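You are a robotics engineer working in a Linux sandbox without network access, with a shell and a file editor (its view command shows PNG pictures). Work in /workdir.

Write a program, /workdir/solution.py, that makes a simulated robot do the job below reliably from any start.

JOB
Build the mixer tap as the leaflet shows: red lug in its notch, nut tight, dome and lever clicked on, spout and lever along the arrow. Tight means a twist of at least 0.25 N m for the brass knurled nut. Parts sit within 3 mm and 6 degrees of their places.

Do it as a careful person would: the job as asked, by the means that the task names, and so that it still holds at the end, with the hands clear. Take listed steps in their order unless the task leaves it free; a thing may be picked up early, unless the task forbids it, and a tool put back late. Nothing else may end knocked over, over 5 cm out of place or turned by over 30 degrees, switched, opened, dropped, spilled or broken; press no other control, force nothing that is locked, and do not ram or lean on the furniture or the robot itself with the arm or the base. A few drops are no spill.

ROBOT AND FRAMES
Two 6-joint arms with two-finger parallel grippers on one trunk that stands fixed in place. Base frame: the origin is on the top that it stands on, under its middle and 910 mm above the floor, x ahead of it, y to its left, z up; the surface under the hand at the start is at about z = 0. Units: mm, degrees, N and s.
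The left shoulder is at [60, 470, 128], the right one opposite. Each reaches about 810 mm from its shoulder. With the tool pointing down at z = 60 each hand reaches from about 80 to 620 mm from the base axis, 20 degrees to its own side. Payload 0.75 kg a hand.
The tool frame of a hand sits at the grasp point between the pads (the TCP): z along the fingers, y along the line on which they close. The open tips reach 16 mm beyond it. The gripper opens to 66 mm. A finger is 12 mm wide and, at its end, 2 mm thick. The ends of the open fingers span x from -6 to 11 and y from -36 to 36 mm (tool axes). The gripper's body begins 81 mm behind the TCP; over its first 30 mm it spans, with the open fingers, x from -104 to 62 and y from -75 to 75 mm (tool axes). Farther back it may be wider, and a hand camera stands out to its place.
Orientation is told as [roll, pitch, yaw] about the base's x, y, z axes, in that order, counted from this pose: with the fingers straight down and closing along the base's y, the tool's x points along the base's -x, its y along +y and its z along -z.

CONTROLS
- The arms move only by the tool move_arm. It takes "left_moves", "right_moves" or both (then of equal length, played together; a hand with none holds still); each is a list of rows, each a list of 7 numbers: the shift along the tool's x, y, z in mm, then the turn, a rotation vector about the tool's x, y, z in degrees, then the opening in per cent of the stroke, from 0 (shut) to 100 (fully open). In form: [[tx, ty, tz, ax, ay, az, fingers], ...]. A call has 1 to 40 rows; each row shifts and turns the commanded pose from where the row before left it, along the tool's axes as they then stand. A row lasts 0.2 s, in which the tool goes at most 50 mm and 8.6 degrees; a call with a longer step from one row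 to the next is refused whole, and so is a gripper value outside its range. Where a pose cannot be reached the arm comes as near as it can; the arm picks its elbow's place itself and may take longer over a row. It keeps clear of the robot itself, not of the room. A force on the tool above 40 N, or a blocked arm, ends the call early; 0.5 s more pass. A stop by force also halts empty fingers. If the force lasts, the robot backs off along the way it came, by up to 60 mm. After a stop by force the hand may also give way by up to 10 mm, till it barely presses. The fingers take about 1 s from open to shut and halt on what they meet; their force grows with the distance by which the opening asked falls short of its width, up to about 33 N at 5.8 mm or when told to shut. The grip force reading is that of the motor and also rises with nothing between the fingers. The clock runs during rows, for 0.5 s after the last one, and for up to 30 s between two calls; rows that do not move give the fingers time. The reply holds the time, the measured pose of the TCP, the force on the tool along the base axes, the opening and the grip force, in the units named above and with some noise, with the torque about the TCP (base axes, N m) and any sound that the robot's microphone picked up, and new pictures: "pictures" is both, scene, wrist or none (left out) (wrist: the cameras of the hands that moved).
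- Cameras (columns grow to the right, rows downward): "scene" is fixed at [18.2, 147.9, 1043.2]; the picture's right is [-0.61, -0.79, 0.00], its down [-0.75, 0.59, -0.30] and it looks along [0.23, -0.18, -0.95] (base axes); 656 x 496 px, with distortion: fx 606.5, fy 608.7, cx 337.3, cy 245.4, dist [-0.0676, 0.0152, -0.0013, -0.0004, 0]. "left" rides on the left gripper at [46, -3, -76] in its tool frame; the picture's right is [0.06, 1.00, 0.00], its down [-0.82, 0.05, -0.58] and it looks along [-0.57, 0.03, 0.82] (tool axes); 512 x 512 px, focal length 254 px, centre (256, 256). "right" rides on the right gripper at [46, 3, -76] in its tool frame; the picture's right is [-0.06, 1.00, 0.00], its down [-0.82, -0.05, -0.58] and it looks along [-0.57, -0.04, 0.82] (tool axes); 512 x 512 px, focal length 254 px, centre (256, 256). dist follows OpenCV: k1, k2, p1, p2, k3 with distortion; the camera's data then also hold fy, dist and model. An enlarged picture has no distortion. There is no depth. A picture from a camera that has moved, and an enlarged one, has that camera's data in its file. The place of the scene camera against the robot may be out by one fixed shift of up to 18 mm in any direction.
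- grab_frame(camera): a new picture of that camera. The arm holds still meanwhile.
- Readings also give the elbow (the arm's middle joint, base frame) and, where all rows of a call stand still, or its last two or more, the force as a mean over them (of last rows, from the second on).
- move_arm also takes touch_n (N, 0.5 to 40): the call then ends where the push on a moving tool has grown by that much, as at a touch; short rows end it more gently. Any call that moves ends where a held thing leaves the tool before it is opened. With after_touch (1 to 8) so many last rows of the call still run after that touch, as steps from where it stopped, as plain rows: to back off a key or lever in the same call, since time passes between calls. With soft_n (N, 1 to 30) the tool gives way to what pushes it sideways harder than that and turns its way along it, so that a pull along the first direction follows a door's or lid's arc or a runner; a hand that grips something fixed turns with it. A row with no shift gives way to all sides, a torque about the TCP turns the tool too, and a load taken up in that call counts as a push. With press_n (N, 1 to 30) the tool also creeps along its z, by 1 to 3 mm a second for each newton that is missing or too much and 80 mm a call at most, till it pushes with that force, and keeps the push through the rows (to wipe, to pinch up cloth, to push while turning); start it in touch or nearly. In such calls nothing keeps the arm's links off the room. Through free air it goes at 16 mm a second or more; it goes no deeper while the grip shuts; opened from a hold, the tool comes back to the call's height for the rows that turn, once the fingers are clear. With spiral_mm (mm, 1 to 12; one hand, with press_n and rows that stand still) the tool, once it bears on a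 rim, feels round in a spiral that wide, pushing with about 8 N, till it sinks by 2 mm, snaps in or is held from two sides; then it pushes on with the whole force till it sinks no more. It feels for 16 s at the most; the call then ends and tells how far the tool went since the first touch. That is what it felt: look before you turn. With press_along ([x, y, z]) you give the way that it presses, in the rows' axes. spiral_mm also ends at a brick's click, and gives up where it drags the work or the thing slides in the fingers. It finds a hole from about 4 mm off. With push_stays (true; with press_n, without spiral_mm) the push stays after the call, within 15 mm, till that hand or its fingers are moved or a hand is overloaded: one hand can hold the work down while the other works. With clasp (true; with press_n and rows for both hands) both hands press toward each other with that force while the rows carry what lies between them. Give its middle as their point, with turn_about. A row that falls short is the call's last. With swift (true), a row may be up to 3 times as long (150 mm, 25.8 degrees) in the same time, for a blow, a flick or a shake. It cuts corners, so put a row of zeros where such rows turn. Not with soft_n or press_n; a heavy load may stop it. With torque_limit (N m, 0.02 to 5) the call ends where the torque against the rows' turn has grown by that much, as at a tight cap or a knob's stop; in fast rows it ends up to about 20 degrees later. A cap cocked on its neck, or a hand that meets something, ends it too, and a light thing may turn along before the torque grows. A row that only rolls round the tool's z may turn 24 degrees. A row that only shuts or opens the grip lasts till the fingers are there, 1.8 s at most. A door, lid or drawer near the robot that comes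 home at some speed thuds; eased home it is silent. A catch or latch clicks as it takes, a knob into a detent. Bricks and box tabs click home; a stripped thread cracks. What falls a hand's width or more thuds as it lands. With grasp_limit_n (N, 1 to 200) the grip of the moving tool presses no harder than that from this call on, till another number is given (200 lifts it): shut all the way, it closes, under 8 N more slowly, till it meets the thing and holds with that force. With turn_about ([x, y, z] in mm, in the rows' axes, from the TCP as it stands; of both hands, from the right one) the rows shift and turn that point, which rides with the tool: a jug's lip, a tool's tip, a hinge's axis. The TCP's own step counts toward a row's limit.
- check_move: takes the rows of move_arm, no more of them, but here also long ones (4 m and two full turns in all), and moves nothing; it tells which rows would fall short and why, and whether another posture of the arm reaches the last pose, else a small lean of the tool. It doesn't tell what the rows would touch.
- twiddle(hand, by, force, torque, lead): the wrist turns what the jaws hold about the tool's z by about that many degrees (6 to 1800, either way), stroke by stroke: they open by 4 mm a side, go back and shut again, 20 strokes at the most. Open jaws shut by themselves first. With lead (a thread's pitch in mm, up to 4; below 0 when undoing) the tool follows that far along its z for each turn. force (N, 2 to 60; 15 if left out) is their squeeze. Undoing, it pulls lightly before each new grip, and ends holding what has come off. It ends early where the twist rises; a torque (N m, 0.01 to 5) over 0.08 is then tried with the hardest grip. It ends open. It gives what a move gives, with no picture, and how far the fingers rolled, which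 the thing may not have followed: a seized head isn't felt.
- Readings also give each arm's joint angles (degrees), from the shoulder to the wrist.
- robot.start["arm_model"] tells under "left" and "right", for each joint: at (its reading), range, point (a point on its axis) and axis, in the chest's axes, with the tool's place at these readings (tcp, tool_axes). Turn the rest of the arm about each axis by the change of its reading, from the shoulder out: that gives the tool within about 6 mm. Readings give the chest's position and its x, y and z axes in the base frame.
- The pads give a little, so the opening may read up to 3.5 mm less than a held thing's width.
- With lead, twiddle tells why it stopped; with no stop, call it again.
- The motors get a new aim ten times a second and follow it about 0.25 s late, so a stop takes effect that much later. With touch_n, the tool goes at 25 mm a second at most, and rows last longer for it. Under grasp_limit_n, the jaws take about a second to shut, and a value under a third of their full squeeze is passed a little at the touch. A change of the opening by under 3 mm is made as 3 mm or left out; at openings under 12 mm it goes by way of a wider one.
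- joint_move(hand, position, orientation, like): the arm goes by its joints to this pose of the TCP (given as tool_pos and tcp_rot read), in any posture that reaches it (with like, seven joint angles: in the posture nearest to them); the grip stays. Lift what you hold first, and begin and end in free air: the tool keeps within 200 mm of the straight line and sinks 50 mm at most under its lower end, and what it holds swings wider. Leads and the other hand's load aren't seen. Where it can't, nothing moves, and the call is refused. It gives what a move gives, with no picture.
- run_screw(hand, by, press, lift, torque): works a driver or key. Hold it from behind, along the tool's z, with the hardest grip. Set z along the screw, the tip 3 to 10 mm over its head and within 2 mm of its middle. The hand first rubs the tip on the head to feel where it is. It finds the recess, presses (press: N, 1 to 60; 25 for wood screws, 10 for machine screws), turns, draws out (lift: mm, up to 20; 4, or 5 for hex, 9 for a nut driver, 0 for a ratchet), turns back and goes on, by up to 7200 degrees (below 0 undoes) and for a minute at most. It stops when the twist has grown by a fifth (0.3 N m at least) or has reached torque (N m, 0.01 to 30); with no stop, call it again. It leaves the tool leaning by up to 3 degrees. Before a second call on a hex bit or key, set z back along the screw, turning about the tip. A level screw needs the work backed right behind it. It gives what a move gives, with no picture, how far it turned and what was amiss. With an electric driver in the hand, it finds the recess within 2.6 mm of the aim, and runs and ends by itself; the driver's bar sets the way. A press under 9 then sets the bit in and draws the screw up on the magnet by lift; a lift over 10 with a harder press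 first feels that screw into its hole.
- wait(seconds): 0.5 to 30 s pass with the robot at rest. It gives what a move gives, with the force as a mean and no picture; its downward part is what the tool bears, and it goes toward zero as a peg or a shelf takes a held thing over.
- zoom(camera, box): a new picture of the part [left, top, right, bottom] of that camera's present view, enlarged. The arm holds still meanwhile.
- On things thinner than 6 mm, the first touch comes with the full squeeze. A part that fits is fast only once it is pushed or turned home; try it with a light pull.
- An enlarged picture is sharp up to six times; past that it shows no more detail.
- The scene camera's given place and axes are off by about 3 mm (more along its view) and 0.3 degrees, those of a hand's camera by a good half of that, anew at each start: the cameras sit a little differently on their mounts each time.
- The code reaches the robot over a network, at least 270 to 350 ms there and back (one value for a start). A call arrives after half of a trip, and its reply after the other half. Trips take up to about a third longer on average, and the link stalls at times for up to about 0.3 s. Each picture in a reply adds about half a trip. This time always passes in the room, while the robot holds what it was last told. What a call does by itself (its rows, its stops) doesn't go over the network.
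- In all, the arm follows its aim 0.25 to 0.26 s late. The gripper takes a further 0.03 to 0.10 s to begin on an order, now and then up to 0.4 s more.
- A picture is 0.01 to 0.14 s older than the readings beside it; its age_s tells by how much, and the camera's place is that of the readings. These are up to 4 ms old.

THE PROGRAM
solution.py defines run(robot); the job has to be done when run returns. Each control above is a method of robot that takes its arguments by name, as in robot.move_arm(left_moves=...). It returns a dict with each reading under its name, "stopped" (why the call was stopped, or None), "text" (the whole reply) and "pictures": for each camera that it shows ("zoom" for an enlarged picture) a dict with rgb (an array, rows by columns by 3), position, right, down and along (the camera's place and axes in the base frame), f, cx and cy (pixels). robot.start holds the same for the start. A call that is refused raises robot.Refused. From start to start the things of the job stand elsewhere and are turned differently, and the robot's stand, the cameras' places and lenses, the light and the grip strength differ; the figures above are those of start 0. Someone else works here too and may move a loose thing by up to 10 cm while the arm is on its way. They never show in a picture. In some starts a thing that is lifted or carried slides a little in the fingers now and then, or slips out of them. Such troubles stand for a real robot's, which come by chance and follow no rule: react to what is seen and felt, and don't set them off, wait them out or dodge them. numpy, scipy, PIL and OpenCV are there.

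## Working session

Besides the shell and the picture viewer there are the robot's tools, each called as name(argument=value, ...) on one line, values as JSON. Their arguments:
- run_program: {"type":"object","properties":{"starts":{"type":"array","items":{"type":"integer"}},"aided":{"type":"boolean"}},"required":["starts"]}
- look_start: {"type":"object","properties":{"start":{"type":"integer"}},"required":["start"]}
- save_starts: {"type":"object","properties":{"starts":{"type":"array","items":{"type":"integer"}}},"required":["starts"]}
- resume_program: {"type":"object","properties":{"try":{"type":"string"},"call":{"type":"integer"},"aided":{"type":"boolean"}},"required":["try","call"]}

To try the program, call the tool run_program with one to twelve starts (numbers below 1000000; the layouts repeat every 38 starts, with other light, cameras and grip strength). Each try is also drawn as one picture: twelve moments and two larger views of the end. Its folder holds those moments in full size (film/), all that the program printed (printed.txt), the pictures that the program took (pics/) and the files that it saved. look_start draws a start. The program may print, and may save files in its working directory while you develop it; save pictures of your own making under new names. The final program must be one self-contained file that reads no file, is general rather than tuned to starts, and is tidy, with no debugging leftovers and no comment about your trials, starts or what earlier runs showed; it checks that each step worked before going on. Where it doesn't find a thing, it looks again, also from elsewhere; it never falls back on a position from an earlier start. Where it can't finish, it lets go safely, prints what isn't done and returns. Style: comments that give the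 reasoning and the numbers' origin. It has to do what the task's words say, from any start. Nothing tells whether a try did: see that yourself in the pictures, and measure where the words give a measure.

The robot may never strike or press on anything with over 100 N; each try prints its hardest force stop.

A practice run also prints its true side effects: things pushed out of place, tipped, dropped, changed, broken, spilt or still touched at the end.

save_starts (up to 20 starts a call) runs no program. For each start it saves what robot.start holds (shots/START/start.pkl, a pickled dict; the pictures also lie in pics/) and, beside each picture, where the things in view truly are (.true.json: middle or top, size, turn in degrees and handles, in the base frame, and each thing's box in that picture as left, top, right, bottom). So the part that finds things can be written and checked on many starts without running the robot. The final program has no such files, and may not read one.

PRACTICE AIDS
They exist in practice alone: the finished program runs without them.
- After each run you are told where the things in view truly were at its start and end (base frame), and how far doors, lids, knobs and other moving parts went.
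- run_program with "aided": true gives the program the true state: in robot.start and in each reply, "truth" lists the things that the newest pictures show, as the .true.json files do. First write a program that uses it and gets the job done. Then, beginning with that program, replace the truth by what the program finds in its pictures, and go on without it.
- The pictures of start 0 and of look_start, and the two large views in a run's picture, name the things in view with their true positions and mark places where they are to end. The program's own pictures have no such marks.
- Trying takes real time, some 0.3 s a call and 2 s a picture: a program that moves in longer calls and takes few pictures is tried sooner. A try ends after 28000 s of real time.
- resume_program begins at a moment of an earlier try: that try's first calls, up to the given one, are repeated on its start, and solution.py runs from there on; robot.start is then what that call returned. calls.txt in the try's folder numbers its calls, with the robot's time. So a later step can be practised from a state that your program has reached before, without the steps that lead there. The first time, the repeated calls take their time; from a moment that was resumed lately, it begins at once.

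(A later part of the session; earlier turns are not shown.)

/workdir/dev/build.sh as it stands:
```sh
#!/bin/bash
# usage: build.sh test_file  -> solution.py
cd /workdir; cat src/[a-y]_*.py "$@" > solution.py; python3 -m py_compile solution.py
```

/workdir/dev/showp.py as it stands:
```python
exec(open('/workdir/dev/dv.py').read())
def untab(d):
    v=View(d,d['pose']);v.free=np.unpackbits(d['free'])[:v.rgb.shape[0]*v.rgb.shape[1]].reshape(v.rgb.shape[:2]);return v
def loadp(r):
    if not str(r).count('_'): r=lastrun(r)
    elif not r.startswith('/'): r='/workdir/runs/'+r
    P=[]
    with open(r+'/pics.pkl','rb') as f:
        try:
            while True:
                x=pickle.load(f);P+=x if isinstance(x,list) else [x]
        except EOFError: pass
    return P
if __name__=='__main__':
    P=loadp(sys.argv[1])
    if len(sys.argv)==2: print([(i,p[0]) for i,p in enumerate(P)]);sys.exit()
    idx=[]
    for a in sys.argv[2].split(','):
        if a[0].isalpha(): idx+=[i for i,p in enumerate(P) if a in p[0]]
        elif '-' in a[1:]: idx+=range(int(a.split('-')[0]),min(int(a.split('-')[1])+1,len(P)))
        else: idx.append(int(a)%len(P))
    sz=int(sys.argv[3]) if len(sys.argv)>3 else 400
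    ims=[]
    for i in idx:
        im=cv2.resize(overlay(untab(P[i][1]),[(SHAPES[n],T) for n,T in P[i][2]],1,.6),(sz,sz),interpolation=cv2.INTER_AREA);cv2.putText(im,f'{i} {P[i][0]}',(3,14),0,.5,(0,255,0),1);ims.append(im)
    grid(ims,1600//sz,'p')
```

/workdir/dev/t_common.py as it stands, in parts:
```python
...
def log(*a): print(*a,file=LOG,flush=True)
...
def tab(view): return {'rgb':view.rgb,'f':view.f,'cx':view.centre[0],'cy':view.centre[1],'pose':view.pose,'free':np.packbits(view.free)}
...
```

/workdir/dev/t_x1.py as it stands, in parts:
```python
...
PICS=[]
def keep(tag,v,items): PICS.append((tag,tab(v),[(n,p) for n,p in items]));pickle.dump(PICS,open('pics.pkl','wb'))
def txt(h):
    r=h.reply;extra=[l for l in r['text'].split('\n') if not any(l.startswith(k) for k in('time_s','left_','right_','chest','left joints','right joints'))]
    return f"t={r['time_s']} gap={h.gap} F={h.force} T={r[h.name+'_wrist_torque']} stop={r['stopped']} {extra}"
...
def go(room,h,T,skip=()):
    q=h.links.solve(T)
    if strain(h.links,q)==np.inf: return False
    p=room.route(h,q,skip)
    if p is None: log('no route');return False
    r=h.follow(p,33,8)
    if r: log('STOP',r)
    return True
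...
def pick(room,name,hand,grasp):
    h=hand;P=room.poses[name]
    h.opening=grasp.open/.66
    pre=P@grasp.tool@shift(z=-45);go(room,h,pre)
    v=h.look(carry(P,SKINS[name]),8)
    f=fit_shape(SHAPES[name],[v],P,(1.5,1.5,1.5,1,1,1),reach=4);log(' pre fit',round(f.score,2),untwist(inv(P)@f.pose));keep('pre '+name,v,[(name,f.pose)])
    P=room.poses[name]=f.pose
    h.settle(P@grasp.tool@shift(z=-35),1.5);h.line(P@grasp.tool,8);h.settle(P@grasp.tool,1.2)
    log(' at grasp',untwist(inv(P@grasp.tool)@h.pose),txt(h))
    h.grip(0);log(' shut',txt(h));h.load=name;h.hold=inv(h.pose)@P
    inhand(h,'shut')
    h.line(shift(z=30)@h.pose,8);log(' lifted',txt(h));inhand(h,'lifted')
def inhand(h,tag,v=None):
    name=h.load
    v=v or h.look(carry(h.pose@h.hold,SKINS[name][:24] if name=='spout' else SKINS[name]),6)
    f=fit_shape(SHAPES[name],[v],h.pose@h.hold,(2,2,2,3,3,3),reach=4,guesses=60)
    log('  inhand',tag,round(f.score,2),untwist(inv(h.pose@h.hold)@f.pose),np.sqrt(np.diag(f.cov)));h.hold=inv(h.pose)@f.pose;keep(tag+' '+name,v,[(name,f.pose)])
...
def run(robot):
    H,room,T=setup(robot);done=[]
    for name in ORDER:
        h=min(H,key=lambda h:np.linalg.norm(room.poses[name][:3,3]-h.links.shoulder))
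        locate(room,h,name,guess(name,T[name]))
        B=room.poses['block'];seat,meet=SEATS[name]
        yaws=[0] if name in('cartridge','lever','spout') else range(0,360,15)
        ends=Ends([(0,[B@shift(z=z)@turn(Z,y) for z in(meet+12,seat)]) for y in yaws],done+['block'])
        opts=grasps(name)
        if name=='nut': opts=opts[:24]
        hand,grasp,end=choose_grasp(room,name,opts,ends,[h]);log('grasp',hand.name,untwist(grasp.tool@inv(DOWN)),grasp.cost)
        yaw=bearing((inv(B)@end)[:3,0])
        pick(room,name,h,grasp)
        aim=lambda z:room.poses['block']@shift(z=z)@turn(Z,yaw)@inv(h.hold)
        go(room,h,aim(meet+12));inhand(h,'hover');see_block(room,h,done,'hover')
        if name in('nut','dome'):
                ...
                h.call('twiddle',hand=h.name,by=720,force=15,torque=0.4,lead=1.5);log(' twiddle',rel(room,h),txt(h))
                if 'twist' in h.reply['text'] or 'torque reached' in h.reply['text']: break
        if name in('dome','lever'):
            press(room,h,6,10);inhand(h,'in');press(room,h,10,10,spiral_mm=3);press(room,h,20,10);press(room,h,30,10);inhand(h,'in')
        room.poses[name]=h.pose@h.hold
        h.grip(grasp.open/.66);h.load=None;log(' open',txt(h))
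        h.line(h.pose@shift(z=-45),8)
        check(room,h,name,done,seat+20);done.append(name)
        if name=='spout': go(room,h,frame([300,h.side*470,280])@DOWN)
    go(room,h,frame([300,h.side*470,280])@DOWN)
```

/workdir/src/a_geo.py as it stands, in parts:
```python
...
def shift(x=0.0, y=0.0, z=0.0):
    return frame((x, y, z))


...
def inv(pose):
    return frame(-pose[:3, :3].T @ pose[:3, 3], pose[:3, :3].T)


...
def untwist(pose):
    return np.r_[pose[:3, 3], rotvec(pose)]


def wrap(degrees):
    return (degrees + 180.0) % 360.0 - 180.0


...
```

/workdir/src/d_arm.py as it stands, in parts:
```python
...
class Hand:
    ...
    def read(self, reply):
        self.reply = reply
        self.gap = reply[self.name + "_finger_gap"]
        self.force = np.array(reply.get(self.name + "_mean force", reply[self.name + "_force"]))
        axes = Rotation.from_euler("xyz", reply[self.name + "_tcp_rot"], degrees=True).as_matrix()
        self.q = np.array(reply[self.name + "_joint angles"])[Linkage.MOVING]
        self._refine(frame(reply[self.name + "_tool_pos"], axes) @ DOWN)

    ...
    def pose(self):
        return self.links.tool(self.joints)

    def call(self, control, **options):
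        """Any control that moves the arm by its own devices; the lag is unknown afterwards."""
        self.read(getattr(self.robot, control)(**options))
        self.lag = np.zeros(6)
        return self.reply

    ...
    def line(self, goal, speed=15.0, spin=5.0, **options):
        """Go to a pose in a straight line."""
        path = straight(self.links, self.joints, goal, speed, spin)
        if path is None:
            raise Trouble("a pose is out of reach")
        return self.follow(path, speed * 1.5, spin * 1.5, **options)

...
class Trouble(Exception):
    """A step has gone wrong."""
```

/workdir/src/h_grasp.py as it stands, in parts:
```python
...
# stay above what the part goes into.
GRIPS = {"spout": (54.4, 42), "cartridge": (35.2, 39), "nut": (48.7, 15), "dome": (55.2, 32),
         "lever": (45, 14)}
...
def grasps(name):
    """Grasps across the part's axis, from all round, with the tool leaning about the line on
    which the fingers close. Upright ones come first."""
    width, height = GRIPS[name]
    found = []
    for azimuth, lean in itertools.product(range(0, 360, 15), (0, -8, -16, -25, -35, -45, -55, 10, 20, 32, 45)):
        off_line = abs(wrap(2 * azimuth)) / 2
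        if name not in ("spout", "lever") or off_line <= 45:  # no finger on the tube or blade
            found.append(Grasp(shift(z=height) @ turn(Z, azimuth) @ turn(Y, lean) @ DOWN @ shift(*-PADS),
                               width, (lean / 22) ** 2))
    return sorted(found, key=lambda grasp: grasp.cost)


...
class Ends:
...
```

View /workdir/v/p.png

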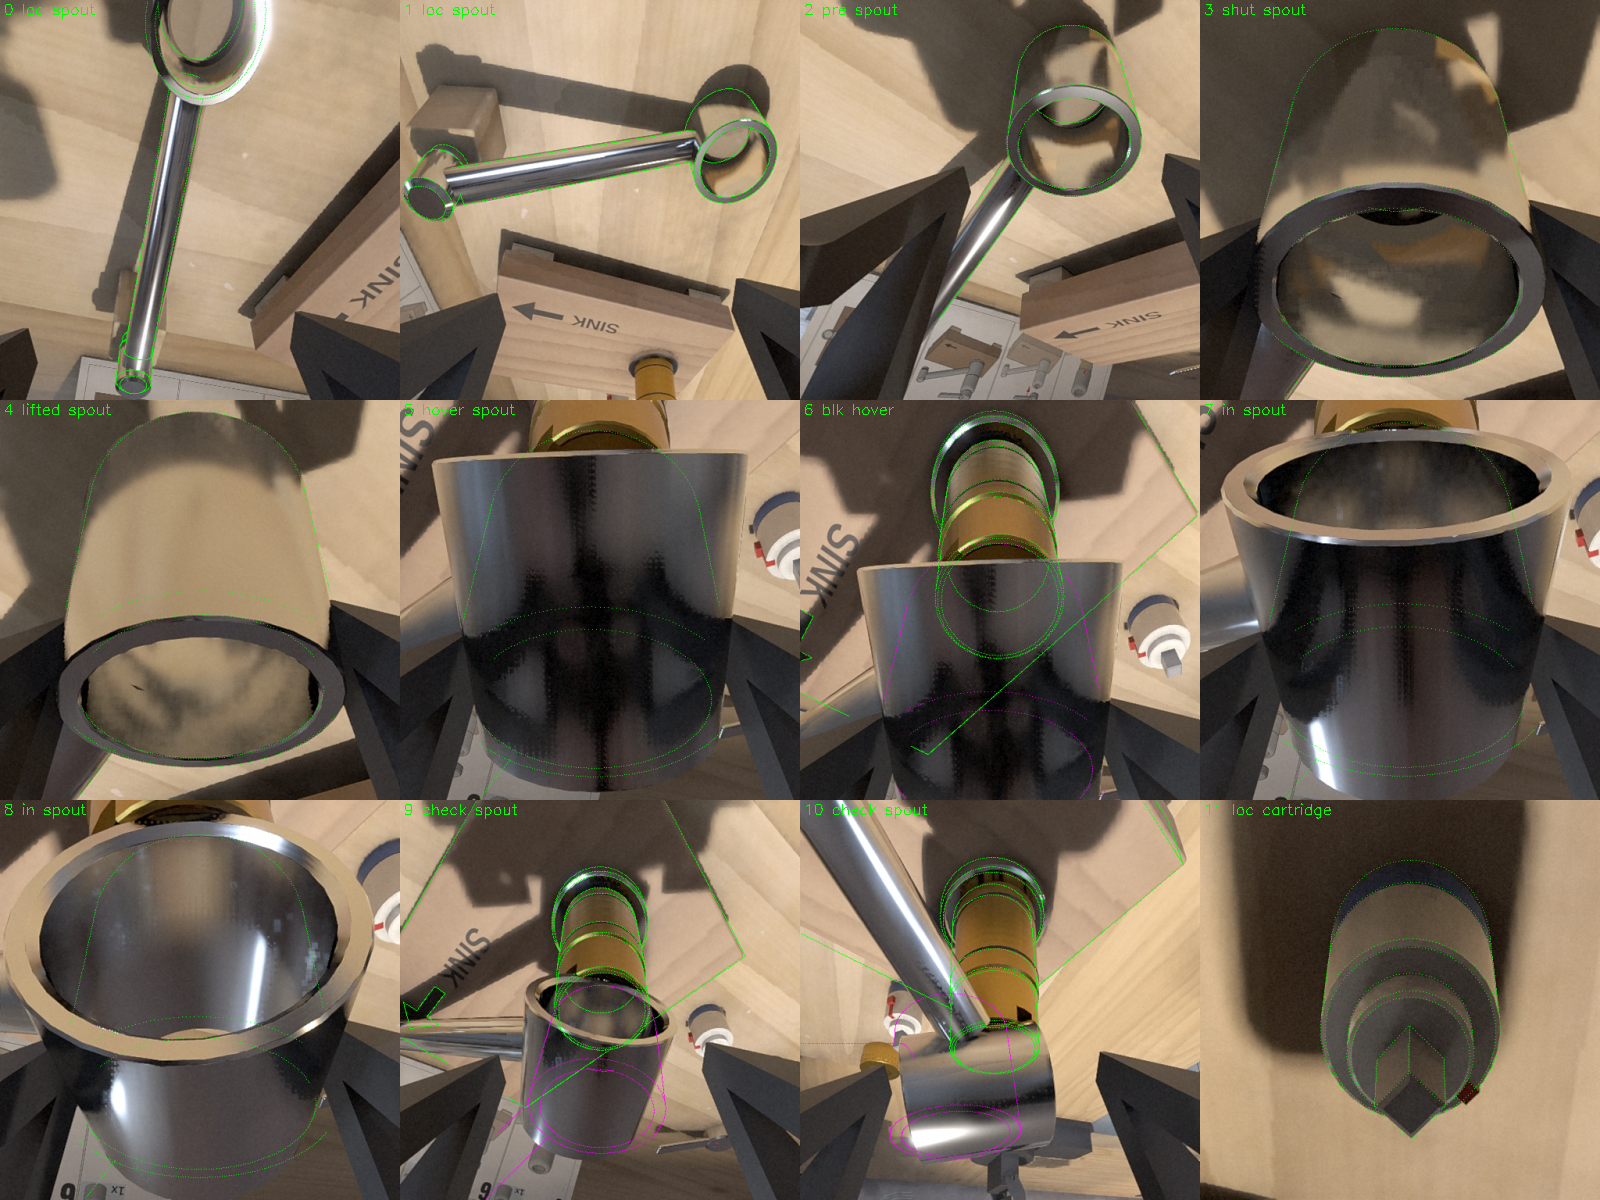

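```bash
cd /workdir; python3 - <<'EOF'
s=open('src/h_grasp.py').read()
s=s.replace('"spout": (54.4, 42)','"spout": (54.4, 53)')
s=s.replace('''        if name not in ("spout", "lever") or off_line <= 45:  # no finger on the tube or blade''','''        if {"spout": off_line == 90, "lever": off_line <= 45}.get(name, True):''')
open('src/h_grasp.py','w').write(s)
s=open('dev/t_x1.py').read()
s=s.replace("PICS.append((tag,tab(v),[(n,p) for n,p in items]));pickle.dump(PICS,open('pics.pkl','wb'))","pickle.dump((tag,tab(v),[(n,p) for n,p in items]),PICS);PICS.flush()").replace("PICS=[]","PICS=open('pics.pkl','wb')")
s=s.replace("if r: log('STOP',r)","if r: raise Trouble(r)")
s=s.replace("yaws=[0] if name in('cartridge','lever','spout') else range(0,360,15)","yaws=[0] if name in('cartridge','lever') else range(0,360,15)")
s=s.replace("ends=Ends([(0,","ends=Ends([(abs(wrap(y))/100*(name=='spout'),")
s=s.replace("""    h.line(shift(z=30)@h.pose,8);log(' lifted',txt(h));inhand(h,'lifted')""","""    h.line(shift(z=30)@h.pose,8);log(' lifted',txt(h));inhand(h,'lifted')
    if name in('spout','lever'):
        for i in range(3): h.call('wait',seconds=20);log(' weigh',txt(h))
        inhand(h,'waited');log(' part',untwist(h.pose@h.hold),'tcp',h.pose[:3,3])""")
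s=s.replace("if name=='spout': go(room","if name=='spout' and abs(untwist(inv(room.poses['block'])@room.poses[name])[2]-seat)>4: return\n        if name=='spout': go(room")
open('dev/t_x1.py','w').write(s)
EOF
dev/build.sh dev/t_common.py dev/t_x1.py
```

```text
(no output)
```

run_program(starts=[13], aided=true)

```text
start 13: the program ran to its end; ended at 711 s after 204 calls; force stops 1, the hardest at 40 N; side effects: tap dome was dropped, not set down; tap lever was dropped, not set down; picture: runs/014_start13/film.png
truly, at the start (base frame, mm): tap body block middle [297.0, 7.0, 84.0], turned -18.0 degrees; tap cartridge middle [281.0, 172.0, 42.0], turned 44.0 degrees; swivel spout middle [289.0, -200.0, 67.0], turned -2.0 degrees; brass knurled nut middle [297.0, 290.0, 23.0], turned -3.0 degrees; chrome dome cover middle [163.0, 291.0, 36.0], turned 82.0 degrees; tap lever middle [437.0, 307.0, 28.0], turned -64.0 degrees; tap parts board middle [291.0, 0.0, 40.0], turned -92.0 degrees; tap leaflet middle [589.0, -48.0, 133.0], turned -93.0 degrees
truly, at the end (base frame, mm): tap body block middle [285.0, 0.0, 84.0], turned -19.0 degrees; tap cartridge middle [229.0, 18.0, 164.0], turned -19.0 degrees; swivel spout middle [311.0, -6.0, 133.0], turned -17.0 degrees; brass knurled nut middle [229.0, 20.0, 161.0], turned -22.0 degrees; chrome dome cover middle [610.0, 273.0, 28.0], turned -91.0 degrees; tap lever middle [100.0, -26.0, 19.0], turned -79.0 degrees
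```

```bash
cd /workdir; tail -n +12 $(ls -d runs/*_start13 | tail -1)/log.txt | cut -c1-420
```

```text
locate spout 0.38 [ 211.36 -196.07    9.25   -1.18   -0.04   -3.02]
grasp right [  0.     0.75  59.46  12.56 -12.56  89.36] 0.5289256198347108
 pre fit 0.49 [-0.12 -0.04 -0.45  0.77 -0.42  0.54]
 at grasp [-0.4  -1.02 -1.    0.05 -0.1   0.51] t=72.5 gap=65.9 F=[-0.6 -2.3 10.1] T=[-0.18, -0.28, -0.08] stop=None []
 shut t=74.3 gap=52.8 F=[ 0.7  -0.82  5.35] T=[0.09, 0.15, 0.05] stop=None []
  inhand shut 0.51 [ 0.81  1.02  0.3   0.22  0.25 -1.45] [0.15 0.23 0.16 0.18 0.21 0.49]
 lifted t=76.9 gap=52.8 F=[ 1.2  0.6 -6.1] T=[0.13, 0.26, -0.05] stop=None []
  inhand lifted 0.61 [ 0.05  0.43 -0.12  0.33 -0.02 -0.23] [0.14 0.15 0.13 0.13 0.2  0.47]
 weigh t=98.3 gap=52.8 F=[ 0.71  0.83 -4.6 ] T=[0.03, 0.26, 0.02] stop=None []
 weigh t=119.2 gap=52.8 F=[ 0.58  0.72 -3.62] T=[0.02, 0.3, 0.01] stop=None []
 weigh t=140.0 gap=52.8 F=[ 0.33  0.43 -3.28] T=[-0.02, 0.28, 0.0] stop=None []
  inhand waited 0.55 [ 0.   -0.04  0.07 -0.02  0.01 -0.01] [0.15 0.16 0.14 0.14 0.2  0.47]
 part [ 209.9  -194.57   38.96   -0.12   -0.1    -4.42] tcp [ 209.73 -194.26   97.7 ]
  inhand hover 0.58 [ 0.04  0.03 -0.07 -0.02 -0.04 -0.27] [0.15 0.15 0.13 0.13 0.2  0.49]
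  block hover 0.6 516 top moved [-0.56 -0.09 -1.07] [ 0.01 -0.29 -0.05]
 above [ 0.03 -0.03 94.97 -0.21 -0.05  0.16] t=151.6 gap=52.8 F=[ 1.1  3.  -4.3] T=[0.19, 0.29, -0.02] stop=None []
  press 8 {'spiral_mm': 4} [ 0.4  -0.46 34.06  0.93 -0.44  0.08] t=162.9 gap=52.8 F=[ 0.65  2.15 -1.22] T=[0.09, 0.31, 0.03] stop=None ['the right tool went since the first touch: [-0.4, -1.0, -29.6]']
  inhand in 0.43 [-0.18 -0.68  0.85 -0.31  0.13 -0.15] [0.14 0.15 0.19 0.14 0.2  0.49]
  press 8 {} [ 0.02  0.77 11.39  1.42 -0.25 -0.1 ] t=166.3 gap=52.8 F=[0.12 0.45 1.79] T=[-0.26, 0.22, -0.06] stop=None []
  press 20 {} [ 0.02  1.86 11.26  2.42 -0.26  0.06] t=169.1 gap=52.8 F=[-2.53 -5.41 16.34] T=[-0.31, 0.25, -0.02] stop=None []
  press 30 {} [ 0.05  2.45 10.23  3.33 -0.28  0.01] t=172.0 gap=52.8 F=[ -6.05 -13.24  26.76] T=[-0.33, 0.22, -0.11] stop=None ['heard: snap']
  inhand in 0.4 [-0.14 -2.81  0.68 -2.89  0.18 -0.32] [0.15 0.16 0.27 0.13 0.21 0.49]
 open t=173.6 gap=62.3 F=[ -5.9  -13.27  28.41] T=[0.1, 0.15, 0.13] stop=stopped in row 1 (right hand): the force on the tool passed its limit at 40 N (the readings are from after the stop); the commanded pose is now the measured one ['stops so far: 1, the hardest at 40 N', 'stopped in row 1 (right hand): the force on the tool passed its limit at 40 N (the readings are from after the stop); the commanded pose is now 
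check spout 0.37 [ 0.58  0.44  0.57 -0.18 -0.31  0.17] 0.41 [-0.19 -0.2  10.16 -0.23 -0.02  0.23]
locate cartridge 0.43 [283.53 175.05   8.82  -0.61  -0.11  43.66]
grasp left [  0.65  -2.41  45.     0.     0.   -75.  ] 0.0
 pre fit 0.68 [ 0.07  0.31 -1.17  0.09 -0.17 -0.06]
 at grasp [ 0.34 -0.13  0.31  0.01  0.22  0.06] t=206.7 gap=57.0 F=[ 0.1 -0.6  1.7] T=[0.02, 0.07, 0.02] stop=None ['stops so far: 1, the hardest at 40 N']
 shut t=208.5 gap=33.2 F=[-0.37  0.37  2.57] T=[-0.08, -0.01, 0.01] stop=None ['stops so far: 1, the hardest at 40 N']
  inhand shut 0.68 [ 0.26  0.79  0.06  0.1   0.03 -0.24] [0.12 0.12 0.34 0.25 0.18 0.98]
 lifted t=211.1 gap=33.2 F=[ 0.3  0.2 -2.8] T=[-0.09, -0.02, 0.03] stop=None ['stops so far: 1, the hardest at 40 N']
  inhand lifted 0.7 [-0.01  0.   -0.01  0.02  0.02 -0.07] [0.12 0.12 0.33 0.24 0.17 0.99]
  inhand hover 0.67 [ 0.01 -0.02 -0.16  0.09  0.01 -0.01] [0.12 0.12 0.34 0.24 0.17 0.94]
  block hover 0.39 834 top moved [ 0.03 -0.64  0.1 ] [-0.2   0.56 -0.18]
 above [-0.89  0.22 97.37  0.1   0.17  0.  ] t=227.2 gap=33.2 F=[-0.5  0.4 -2.4] T=[-0.08, -0.04, 0.02] stop=None ['stops so far: 1, the hardest at 40 N']
  press 8 {'spiral_mm': 4} [-0.57 -0.04 66.46 -1.6   0.24 -2.66] t=246.4 gap=33.2 F=[-0.2  -0.58  8.26] T=[0.18, -0.16, 0.2] stop=None ['the left tool went since the first touch: [0.1, 1.7, 0.1]', 'stops so far: 1, the hardest at 40 N']
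  inhand in 0.44 [-0.19 -0.   -0.11  0.48  0.35  0.51] [0.18 0.17 0.35 0.3  0.23 1.12]
  press 8 {} [-0.61  0.05 66.36 -0.87  0.86 -2.05] t=249.8 gap=33.2 F=[-10.86  10.48   9.92] T=[0.13, -0.12, 0.13] stop=None ['stops so far: 1, the hardest at 40 N']
  inhand in 0.46 [-0.14  0.01 -0.16  0.1   0.17  0.21] [0.18 0.17 0.35 0.3  0.22 1.12]
 open t=252.7 gap=57.4 F=[-0.03 -0.13  0.52] T=[0.08, -0.02, -0.01] stop=None ['stops so far: 1, the hardest at 40 N']
check cartridge 0.36 [ 0.06  1.26  1.57  0.28 -0.04 -0.22] 0.41 [-0.03  0.18 64.4  -0.25  0.1  -0.53]
locate nut 0.63 [300.08 292.37   8.47  -0.02   0.02  -3.  ]
grasp left [  2.17  -1.25  21.     0.     0.   -30.  ] 0.0
 pre fit 0.67 [-0.38 -0.36 -1.03 -0.03  0.02  0.  ]
 at grasp [ 0.74  0.69 -0.41 -0.08  0.17  0.03] t=279.2 gap=65.9 F=[ 0.2 -0.4  2. ] T=[0.04, 0.07, 0.0] stop=None ['stops so far: 1, the hardest at 40 N']
 shut t=281.0 gap=46.2 F=[ 0.85 -0.49  3.39] T=[-0.08, -0.09, -0.03] stop=None ['stops so far: 1, the hardest at 40 N']
  inhand shut 0.69 [-0.39  0.78  0.09 -0.2  -0.04 -0.  ] [0.12 0.11 0.15 0.28 0.22 3.  ]
 lifted t=283.6 gap=46.2 F=[-0.1  0.3 -4.7] T=[-0.04, -0.05, 0.0] stop=None ['stops so far: 1, the hardest at 40 N']
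  inhand lifted 0.68 [ 0.08 -0.06 -0.01 -0.12 -0.17 -0.  ] [0.13 0.12 0.16 0.28 0.22 3.  ]
  inhand hover 0.72 [-0.06  0.07  0.04  0.2   0.06  0.  ] [0.12 0.11 0.15 0.27 0.22 3.  ]
  block hover 0.4 910 top moved [ 0.54 -0.2  -1.5 ] [-0.14  0.59 -0.21]
 above [  0.42   0.22 109.65  -0.03  -0.25 -14.88] t=302.7 gap=46.2 F=[ 3.1 -6.6  1.5] T=[0.06, 0.08, -0.03] stop=None ['stops so far: 1, the hardest at 40 N']
  press 5 {} [  0.36  -0.26  93.82  -0.58  -0.84 -14.87] t=305.5 gap=46.2 F=[ 2.76 -5.7   2.68] T=[0.17, 0.16, -0.01] stop=None ['stops so far: 1, the hardest at 40 N']
  inhand in 0.61 [-0.09  0.06 -0.01  0.1   0.25 -0.  ] [0.14 0.13 0.16 0.31 0.24 3.  ]
  press 8 {'spiral_mm': 3} [ -1.19  -0.32  85.65  -1.78  -2.61 -14.86] t=314.6 gap=46.2 F=[ 0.77 -0.87  8.17] T=[-0.01, -0.09, -0.03] stop=stopped in row 10 (left hand): it sank and bears again, or is held from two sides; the commanded pose is now the measured one ['the left tool went since the first touch: [-2.0, 1.0, -7.8]', 'stops so far: 1, the hardest at 40 N', 'stopped in row 10 (left hand): it sank and bears a
  inhand in 0.62 [-0.45  0.25  0.07  1.47  2.53  0.  ] [0.14 0.14 0.16 0.32 0.26 3.  ]
 twiddle [  -3.26    1.45   62.66    7.23   -5.04 -175.23] t=384.7 gap=65.9 F=[ 1.03 -2.63  0.03] T=[-0.05, -0.03, -0.03] stop=None ['stops so far: 1, the hardest at 40 N', 'fingers rolled: 700.0', 'strokes: 5']
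 twiddle [ 20.18  26.41  48.04   4.48  -3.27 -95.67] t=475.3 gap=0.0 F=[ 0.85 -1.75  1.48] T=[0.09, 0.04, -0.02] stop=the grip shut on nothing ['stops so far: 1, the hardest at 40 N', 'fingers rolled: 385.0', 'strokes: 3', 'stopped: the grip shut on nothing']
 twiddle [ 20.15  26.75  47.74   4.45  -3.16 -95.67] t=477.7 gap=0.0 F=[ 1.03 -1.5   1.34] T=[0.14, 0.12, 0.01] stop=the jaws are shut, and hold nothing ['stops so far: 1, the hardest at 40 N', 'fingers rolled: 0.0', 'strokes: 0', 'stopped: the jaws are shut, and hold nothing']
 twiddle [ 19.99  26.91  47.54   4.45  -3.16 -95.67] t=480.0 gap=0.0 F=[ 1.2  -1.46  1.56] T=[0.02, 0.11, 0.03] stop=the jaws are shut, and hold nothing ['stops so far: 1, the hardest at 40 N', 'fingers rolled: 0.0', 'strokes: 0', 'stopped: the jaws are shut, and hold nothing']
 open t=482.3 gap=65.9 F=[ 0.61 -1.32  0.86] T=[-0.02, 0.06, -0.03] stop=None ['stops so far: 1, the hardest at 40 N']
check nut 0.09 [-1.85 -4.58 -0.25  0.12  0.04 -2.04] 0.03 [ 21.3   31.81  48.81   4.38  -2.31 -93.61]
locate dome 0.66 [165.85 291.5    9.2   -0.15   0.12  82.  ]
grasp left [  -1.77   -1.77   38.     -0.     -0.   -135.  ] 0.0
 pre fit 0.65 [ 0.04  0.6  -0.17  0.02  0.16  0.  ]
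 at grasp [-0.22 -1.12 -0.08  0.22 -0.28  0.13] t=507.8 gap=65.9 F=[ 0.7 -0.8  1.2] T=[0.09, 0.03, 0.0] stop=None ['stops so far: 1, the hardest at 40 N']
 shut t=509.5 gap=53.2 F=[ 0.13 -0.48  4.  ] T=[-0.14, 0.05, 0.01] stop=None ['stops so far: 1, the hardest at 40 N']
  inhand shut 0.72 [-0.4   1.03  0.22 -0.34  0.02 -0.  ] [0.13 0.13 0.15 0.17 0.17 3.  ]
 lifted t=512.1 gap=53.2 F=[-0.4 -0.6 -2.9] T=[-0.12, -0.01, 0.04] stop=None ['stops so far: 1, the hardest at 40 N']
  inhand lifted 0.58 [-0.08 -0.08  0.03 -0.11  0.13 -0.  ] [0.16 0.2  0.16 0.23 0.2  3.  ]
  inhand hover 0.74 [ 0.05  0.01  0.04 -0.02 -0.04 -0.  ] [0.14 0.13 0.15 0.17 0.17 3.  ]
  block hover 0.09 984 top moved [-1.27 -3.39 -0.78] [-0.52  0.64 -0.24]
 above [  0.63  -0.15 110.89  -0.23   0.14  89.89] t=529.3 gap=53.2 F=[ 3.2 -5.8  2.4] T=[0.11, 0.01, 0.02] stop=None ['stops so far: 1, the hardest at 40 N']
  press 6 {} [  0.69  -0.17 111.06  -0.78  -0.1   89.89] t=532.1 gap=53.2 F=[ 1.97 -5.47  7.46] T=[0.25, 0.16, -0.03] stop=None ['stops so far: 1, the hardest at 40 N']
  inhand in 0.68 [-0.03  0.01  0.06  0.04  0.04 -0.  ] [0.14 0.13 0.15 0.17 0.17 3.  ]
  press 10 {'spiral_mm': 3} [  1.42   0.09 109.99  -1.86   0.18  88.66] t=549.8 gap=53.2 F=[-0.03  0.55  9.93] T=[0.29, 0.3, 0.09] stop=None ['the left tool went since the first touch: [0.6, 0.6, -0.9]', 'stops so far: 1, the hardest at 40 N']
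  press 20 {} [  2.35  -0.94 109.75  -3.3    0.28  88.53] t=552.6 gap=53.2 F=[-0.34  3.49 19.88] T=[0.2, 0.37, -0.1] stop=None ['stops so far: 1, the hardest at 40 N']
  press 30 {} [ 5.56 -4.01 93.94 -4.87  0.46 89.08] t=555.5 gap=53.6 F=[ 0.81  1.41 25.7 ] T=[-0.01, 0.42, -0.03] stop=None ['stops so far: 1, the hardest at 40 N']
  inhand in 0.16 [ 2.16 -0.23 -0.47 -3.54 -0.3   0.  ] [0.19 0.19 0.27 0.28 0.29 3.  ]
 open t=558.1 gap=65.9 F=[-0.81  2.13 -0.74] T=[-0.05, -0.09, -0.02] stop=None ["left hand out of reach, approached as far as the arm can: row 1 (row 1: the arm can't take that pose from this posture; short by 0.0 mm and 4.0 degrees)", 'stops so far: 1, the hardest at 40 N']
check dome 0.18 [-4.09 -1.74  0.   -0.04 -0.26  1.64] 0.08 [11.54  0.74 94.36 -7.05 -0.91 87.4 ]
locate lever 0.47 [422.93 346.37   7.21  -0.07   0.68 -64.24]
grasp left [ 2.41  0.65 20.    0.    0.   15.  ] 0.0
 pre fit 0.53 [ 0.04 -1.03 -1.03 -0.19 -0.56 -0.37]
 at grasp [ 0.03 -0.39 -0.13 -0.16 -0.09 -0.06] t=586.5 gap=65.9 F=[-0.2 -0.1  1.7] T=[0.02, 0.08, 0.02] stop=None ['stops so far: 1, the hardest at 40 N']
 shut t=588.4 gap=44.1 F=[ 0.19 -0.23  2.47] T=[-0.06, -0.2, 0.02] stop=None ['stops so far: 1, the hardest at 40 N']
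  inhand shut 0.57 [ 0.18 -0.32 -0.72  1.26 -0.75  0.27] [0.2  0.2  0.27 0.57 0.2  0.15]
 lifted t=591.0 gap=44.1 F=[-0.3 -0.1 -4.7] T=[-0.03, -0.07, 0.01] stop=None ['stops so far: 1, the hardest at 40 N']
  inhand lifted 0.57 [-0.04  0.16 -0.01  0.48  0.06  0.08] [0.21 0.19 0.28 0.58 0.21 0.15]
 weigh t=612.5 gap=44.1 F=[ 0.73 -0.39 -2.99] T=[0.01, -0.01, 0.03] stop=None ['stops so far: 1, the hardest at 40 N']
 weigh t=633.3 gap=44.1 F=[ 0.73 -0.31 -2.07] T=[0.01, 0.0, 0.01] stop=None ['stops so far: 1, the hardest at 40 N']
 weigh t=654.3 gap=44.1 F=[ 0.4  -0.19 -1.63] T=[0.04, 0.01, 0.02] stop=None ['stops so far: 1, the hardest at 40 N']
  inhand waited 0.56 [ 0.1  -0.07 -0.02 -0.2   0.15  0.02] [0.21 0.21 0.29 0.62 0.2  0.15]
 part [423.02 347.37  34.92   0.36  -0.88 -64.15] tcp [424.   345.87  55.31]
  inhand hover 0.21 [-1.85 -0.2  -1.83  0.56 -1.28  1.39] [0.21 0.34 0.32 1.11 0.28 0.29]
  block hover 0.38 765 top moved [-1.46 -0.7   0.39] [ 0.25 -0.73 -0.  ]
 above [ -4.39  -3.22 133.46  -0.2    0.25  -0.44] t=673.1 gap=44.1 F=[-14.5  -2.2  14. ] T=[0.07, 0.36, 0.07] stop=None ['stops so far: 1, the hardest at 40 N']
  press 6 {} [ -3.72  -1.62 133.88   0.16   0.45  -0.66] t=676.0 gap=44.1 F=[-14.68   0.96   7.01] T=[-0.06, 0.39, 0.06] stop=None ['stops so far: 1, the hardest at 40 N']
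  inhand in 0.29 [-1.36  0.24  0.08  1.04 -3.93  0.6 ] [0.2  0.32 0.37 1.02 0.54 0.3 ]
  press 10 {'spiral_mm': 3} [ -6.1    7.19 133.03   1.52  -4.64  -0.87] t=684.2 gap=44.1 F=[-8.37 -2.15  9.51] T=[-0.14, 0.12, -0.1] stop=None ['the left tool went since the first touch: [1.0, 8.4, -1.2]', 'stops so far: 1, the hardest at 40 N']
  press 20 {} [ -8.28   7.3  130.36   0.69  -5.45  -1.01] t=687.1 gap=44.1 F=[-5.7  -2.24 17.98] T=[-0.01, 0.15, -0.08] stop=None ['stops so far: 1, the hardest at 40 N']
  press 30 {} [-17.16   1.84 117.7    0.07  -5.59  -1.75] t=689.9 gap=44.1 F=[-9.96  2.81 25.87] T=[0.07, -0.04, -0.03] stop=None ['stops so far: 1, the hardest at 40 N']
  inhand in 0.25 [-0.57 -0.46 -3.67  0.7   2.54  0.44] [0.21 0.33 0.37 1.05 0.42 0.27]
 open t=692.1 gap=65.9 F=[-4.68  1.12 13.53] T=[-0.36, 0.13, -0.14] stop=None ['heard: thud', 'stops so far: 1, the hardest at 40 N']
check lever 0.23 [ 3.18  0.92  0.79  0.14 -0.24  0.09] 0.17 [-18.07   0.55 109.93   0.5   -2.62   2.05]
```

```bash
cd /workdir; python3 dev/showp.py 13; python3 dev/showp.py 13 7-10,16-21,27-32
```

```text
[(0, 'loc spout'), (1, 'loc spout'), (2, 'pre spout'), (3, 'shut spout'), (4, 'lifted spout'), (5, 'waited spout'), (6, 'hover spout'), (7, 'blk hover'), (8, 'in spout'), (9, 'in spout'), (10, 'check spout'), (11, 'check spout'), (12, 'loc cartridge'), (13, 'loc cartridge'), (14, 'pre cartridge'), (15, 'shut cartridge'), (16, 'lifted cartridge'), (17, 'hover cartridge'), (18, 'blk hover'), (19, 'in cartridge'), (20, 'in cartridge'), (21, 'check cartridge'), (22, 'check cartridge'), (23, 'loc nut'), (24, 'loc nut'), (25, 'pre nut'), (26, 'shut nut'), (27, 'lifted nut'), (28, 'hover nut'), (29, 'blk hover'), (30, 'in nut'), (31, 'in nut'), (32, 'check nut'), (33, 'check nut'), (34, 'loc dome'),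 (35, 'loc dome'), (36, 'pre dome'), (37, 'shut dome'), (38, 'lifted dome'), (39, 'hover dome'), (40, 'blk hover'), (41, 'in dome'), (42, 'in dome'), (43, 'check dome'), (44, 'check dome'), (45, 'loc lever'), (46, 'loc lever'), (47, 'pre lever'), (48, 'shut lever'), (49, 'lifted lever'), (50, 'waited lever'), (51, 'hover lever'), (52, 'blk hover'), (53, 'in lever'), (54, 'in lever'), (55, 'check lever'), (56, 'check lever')]
```

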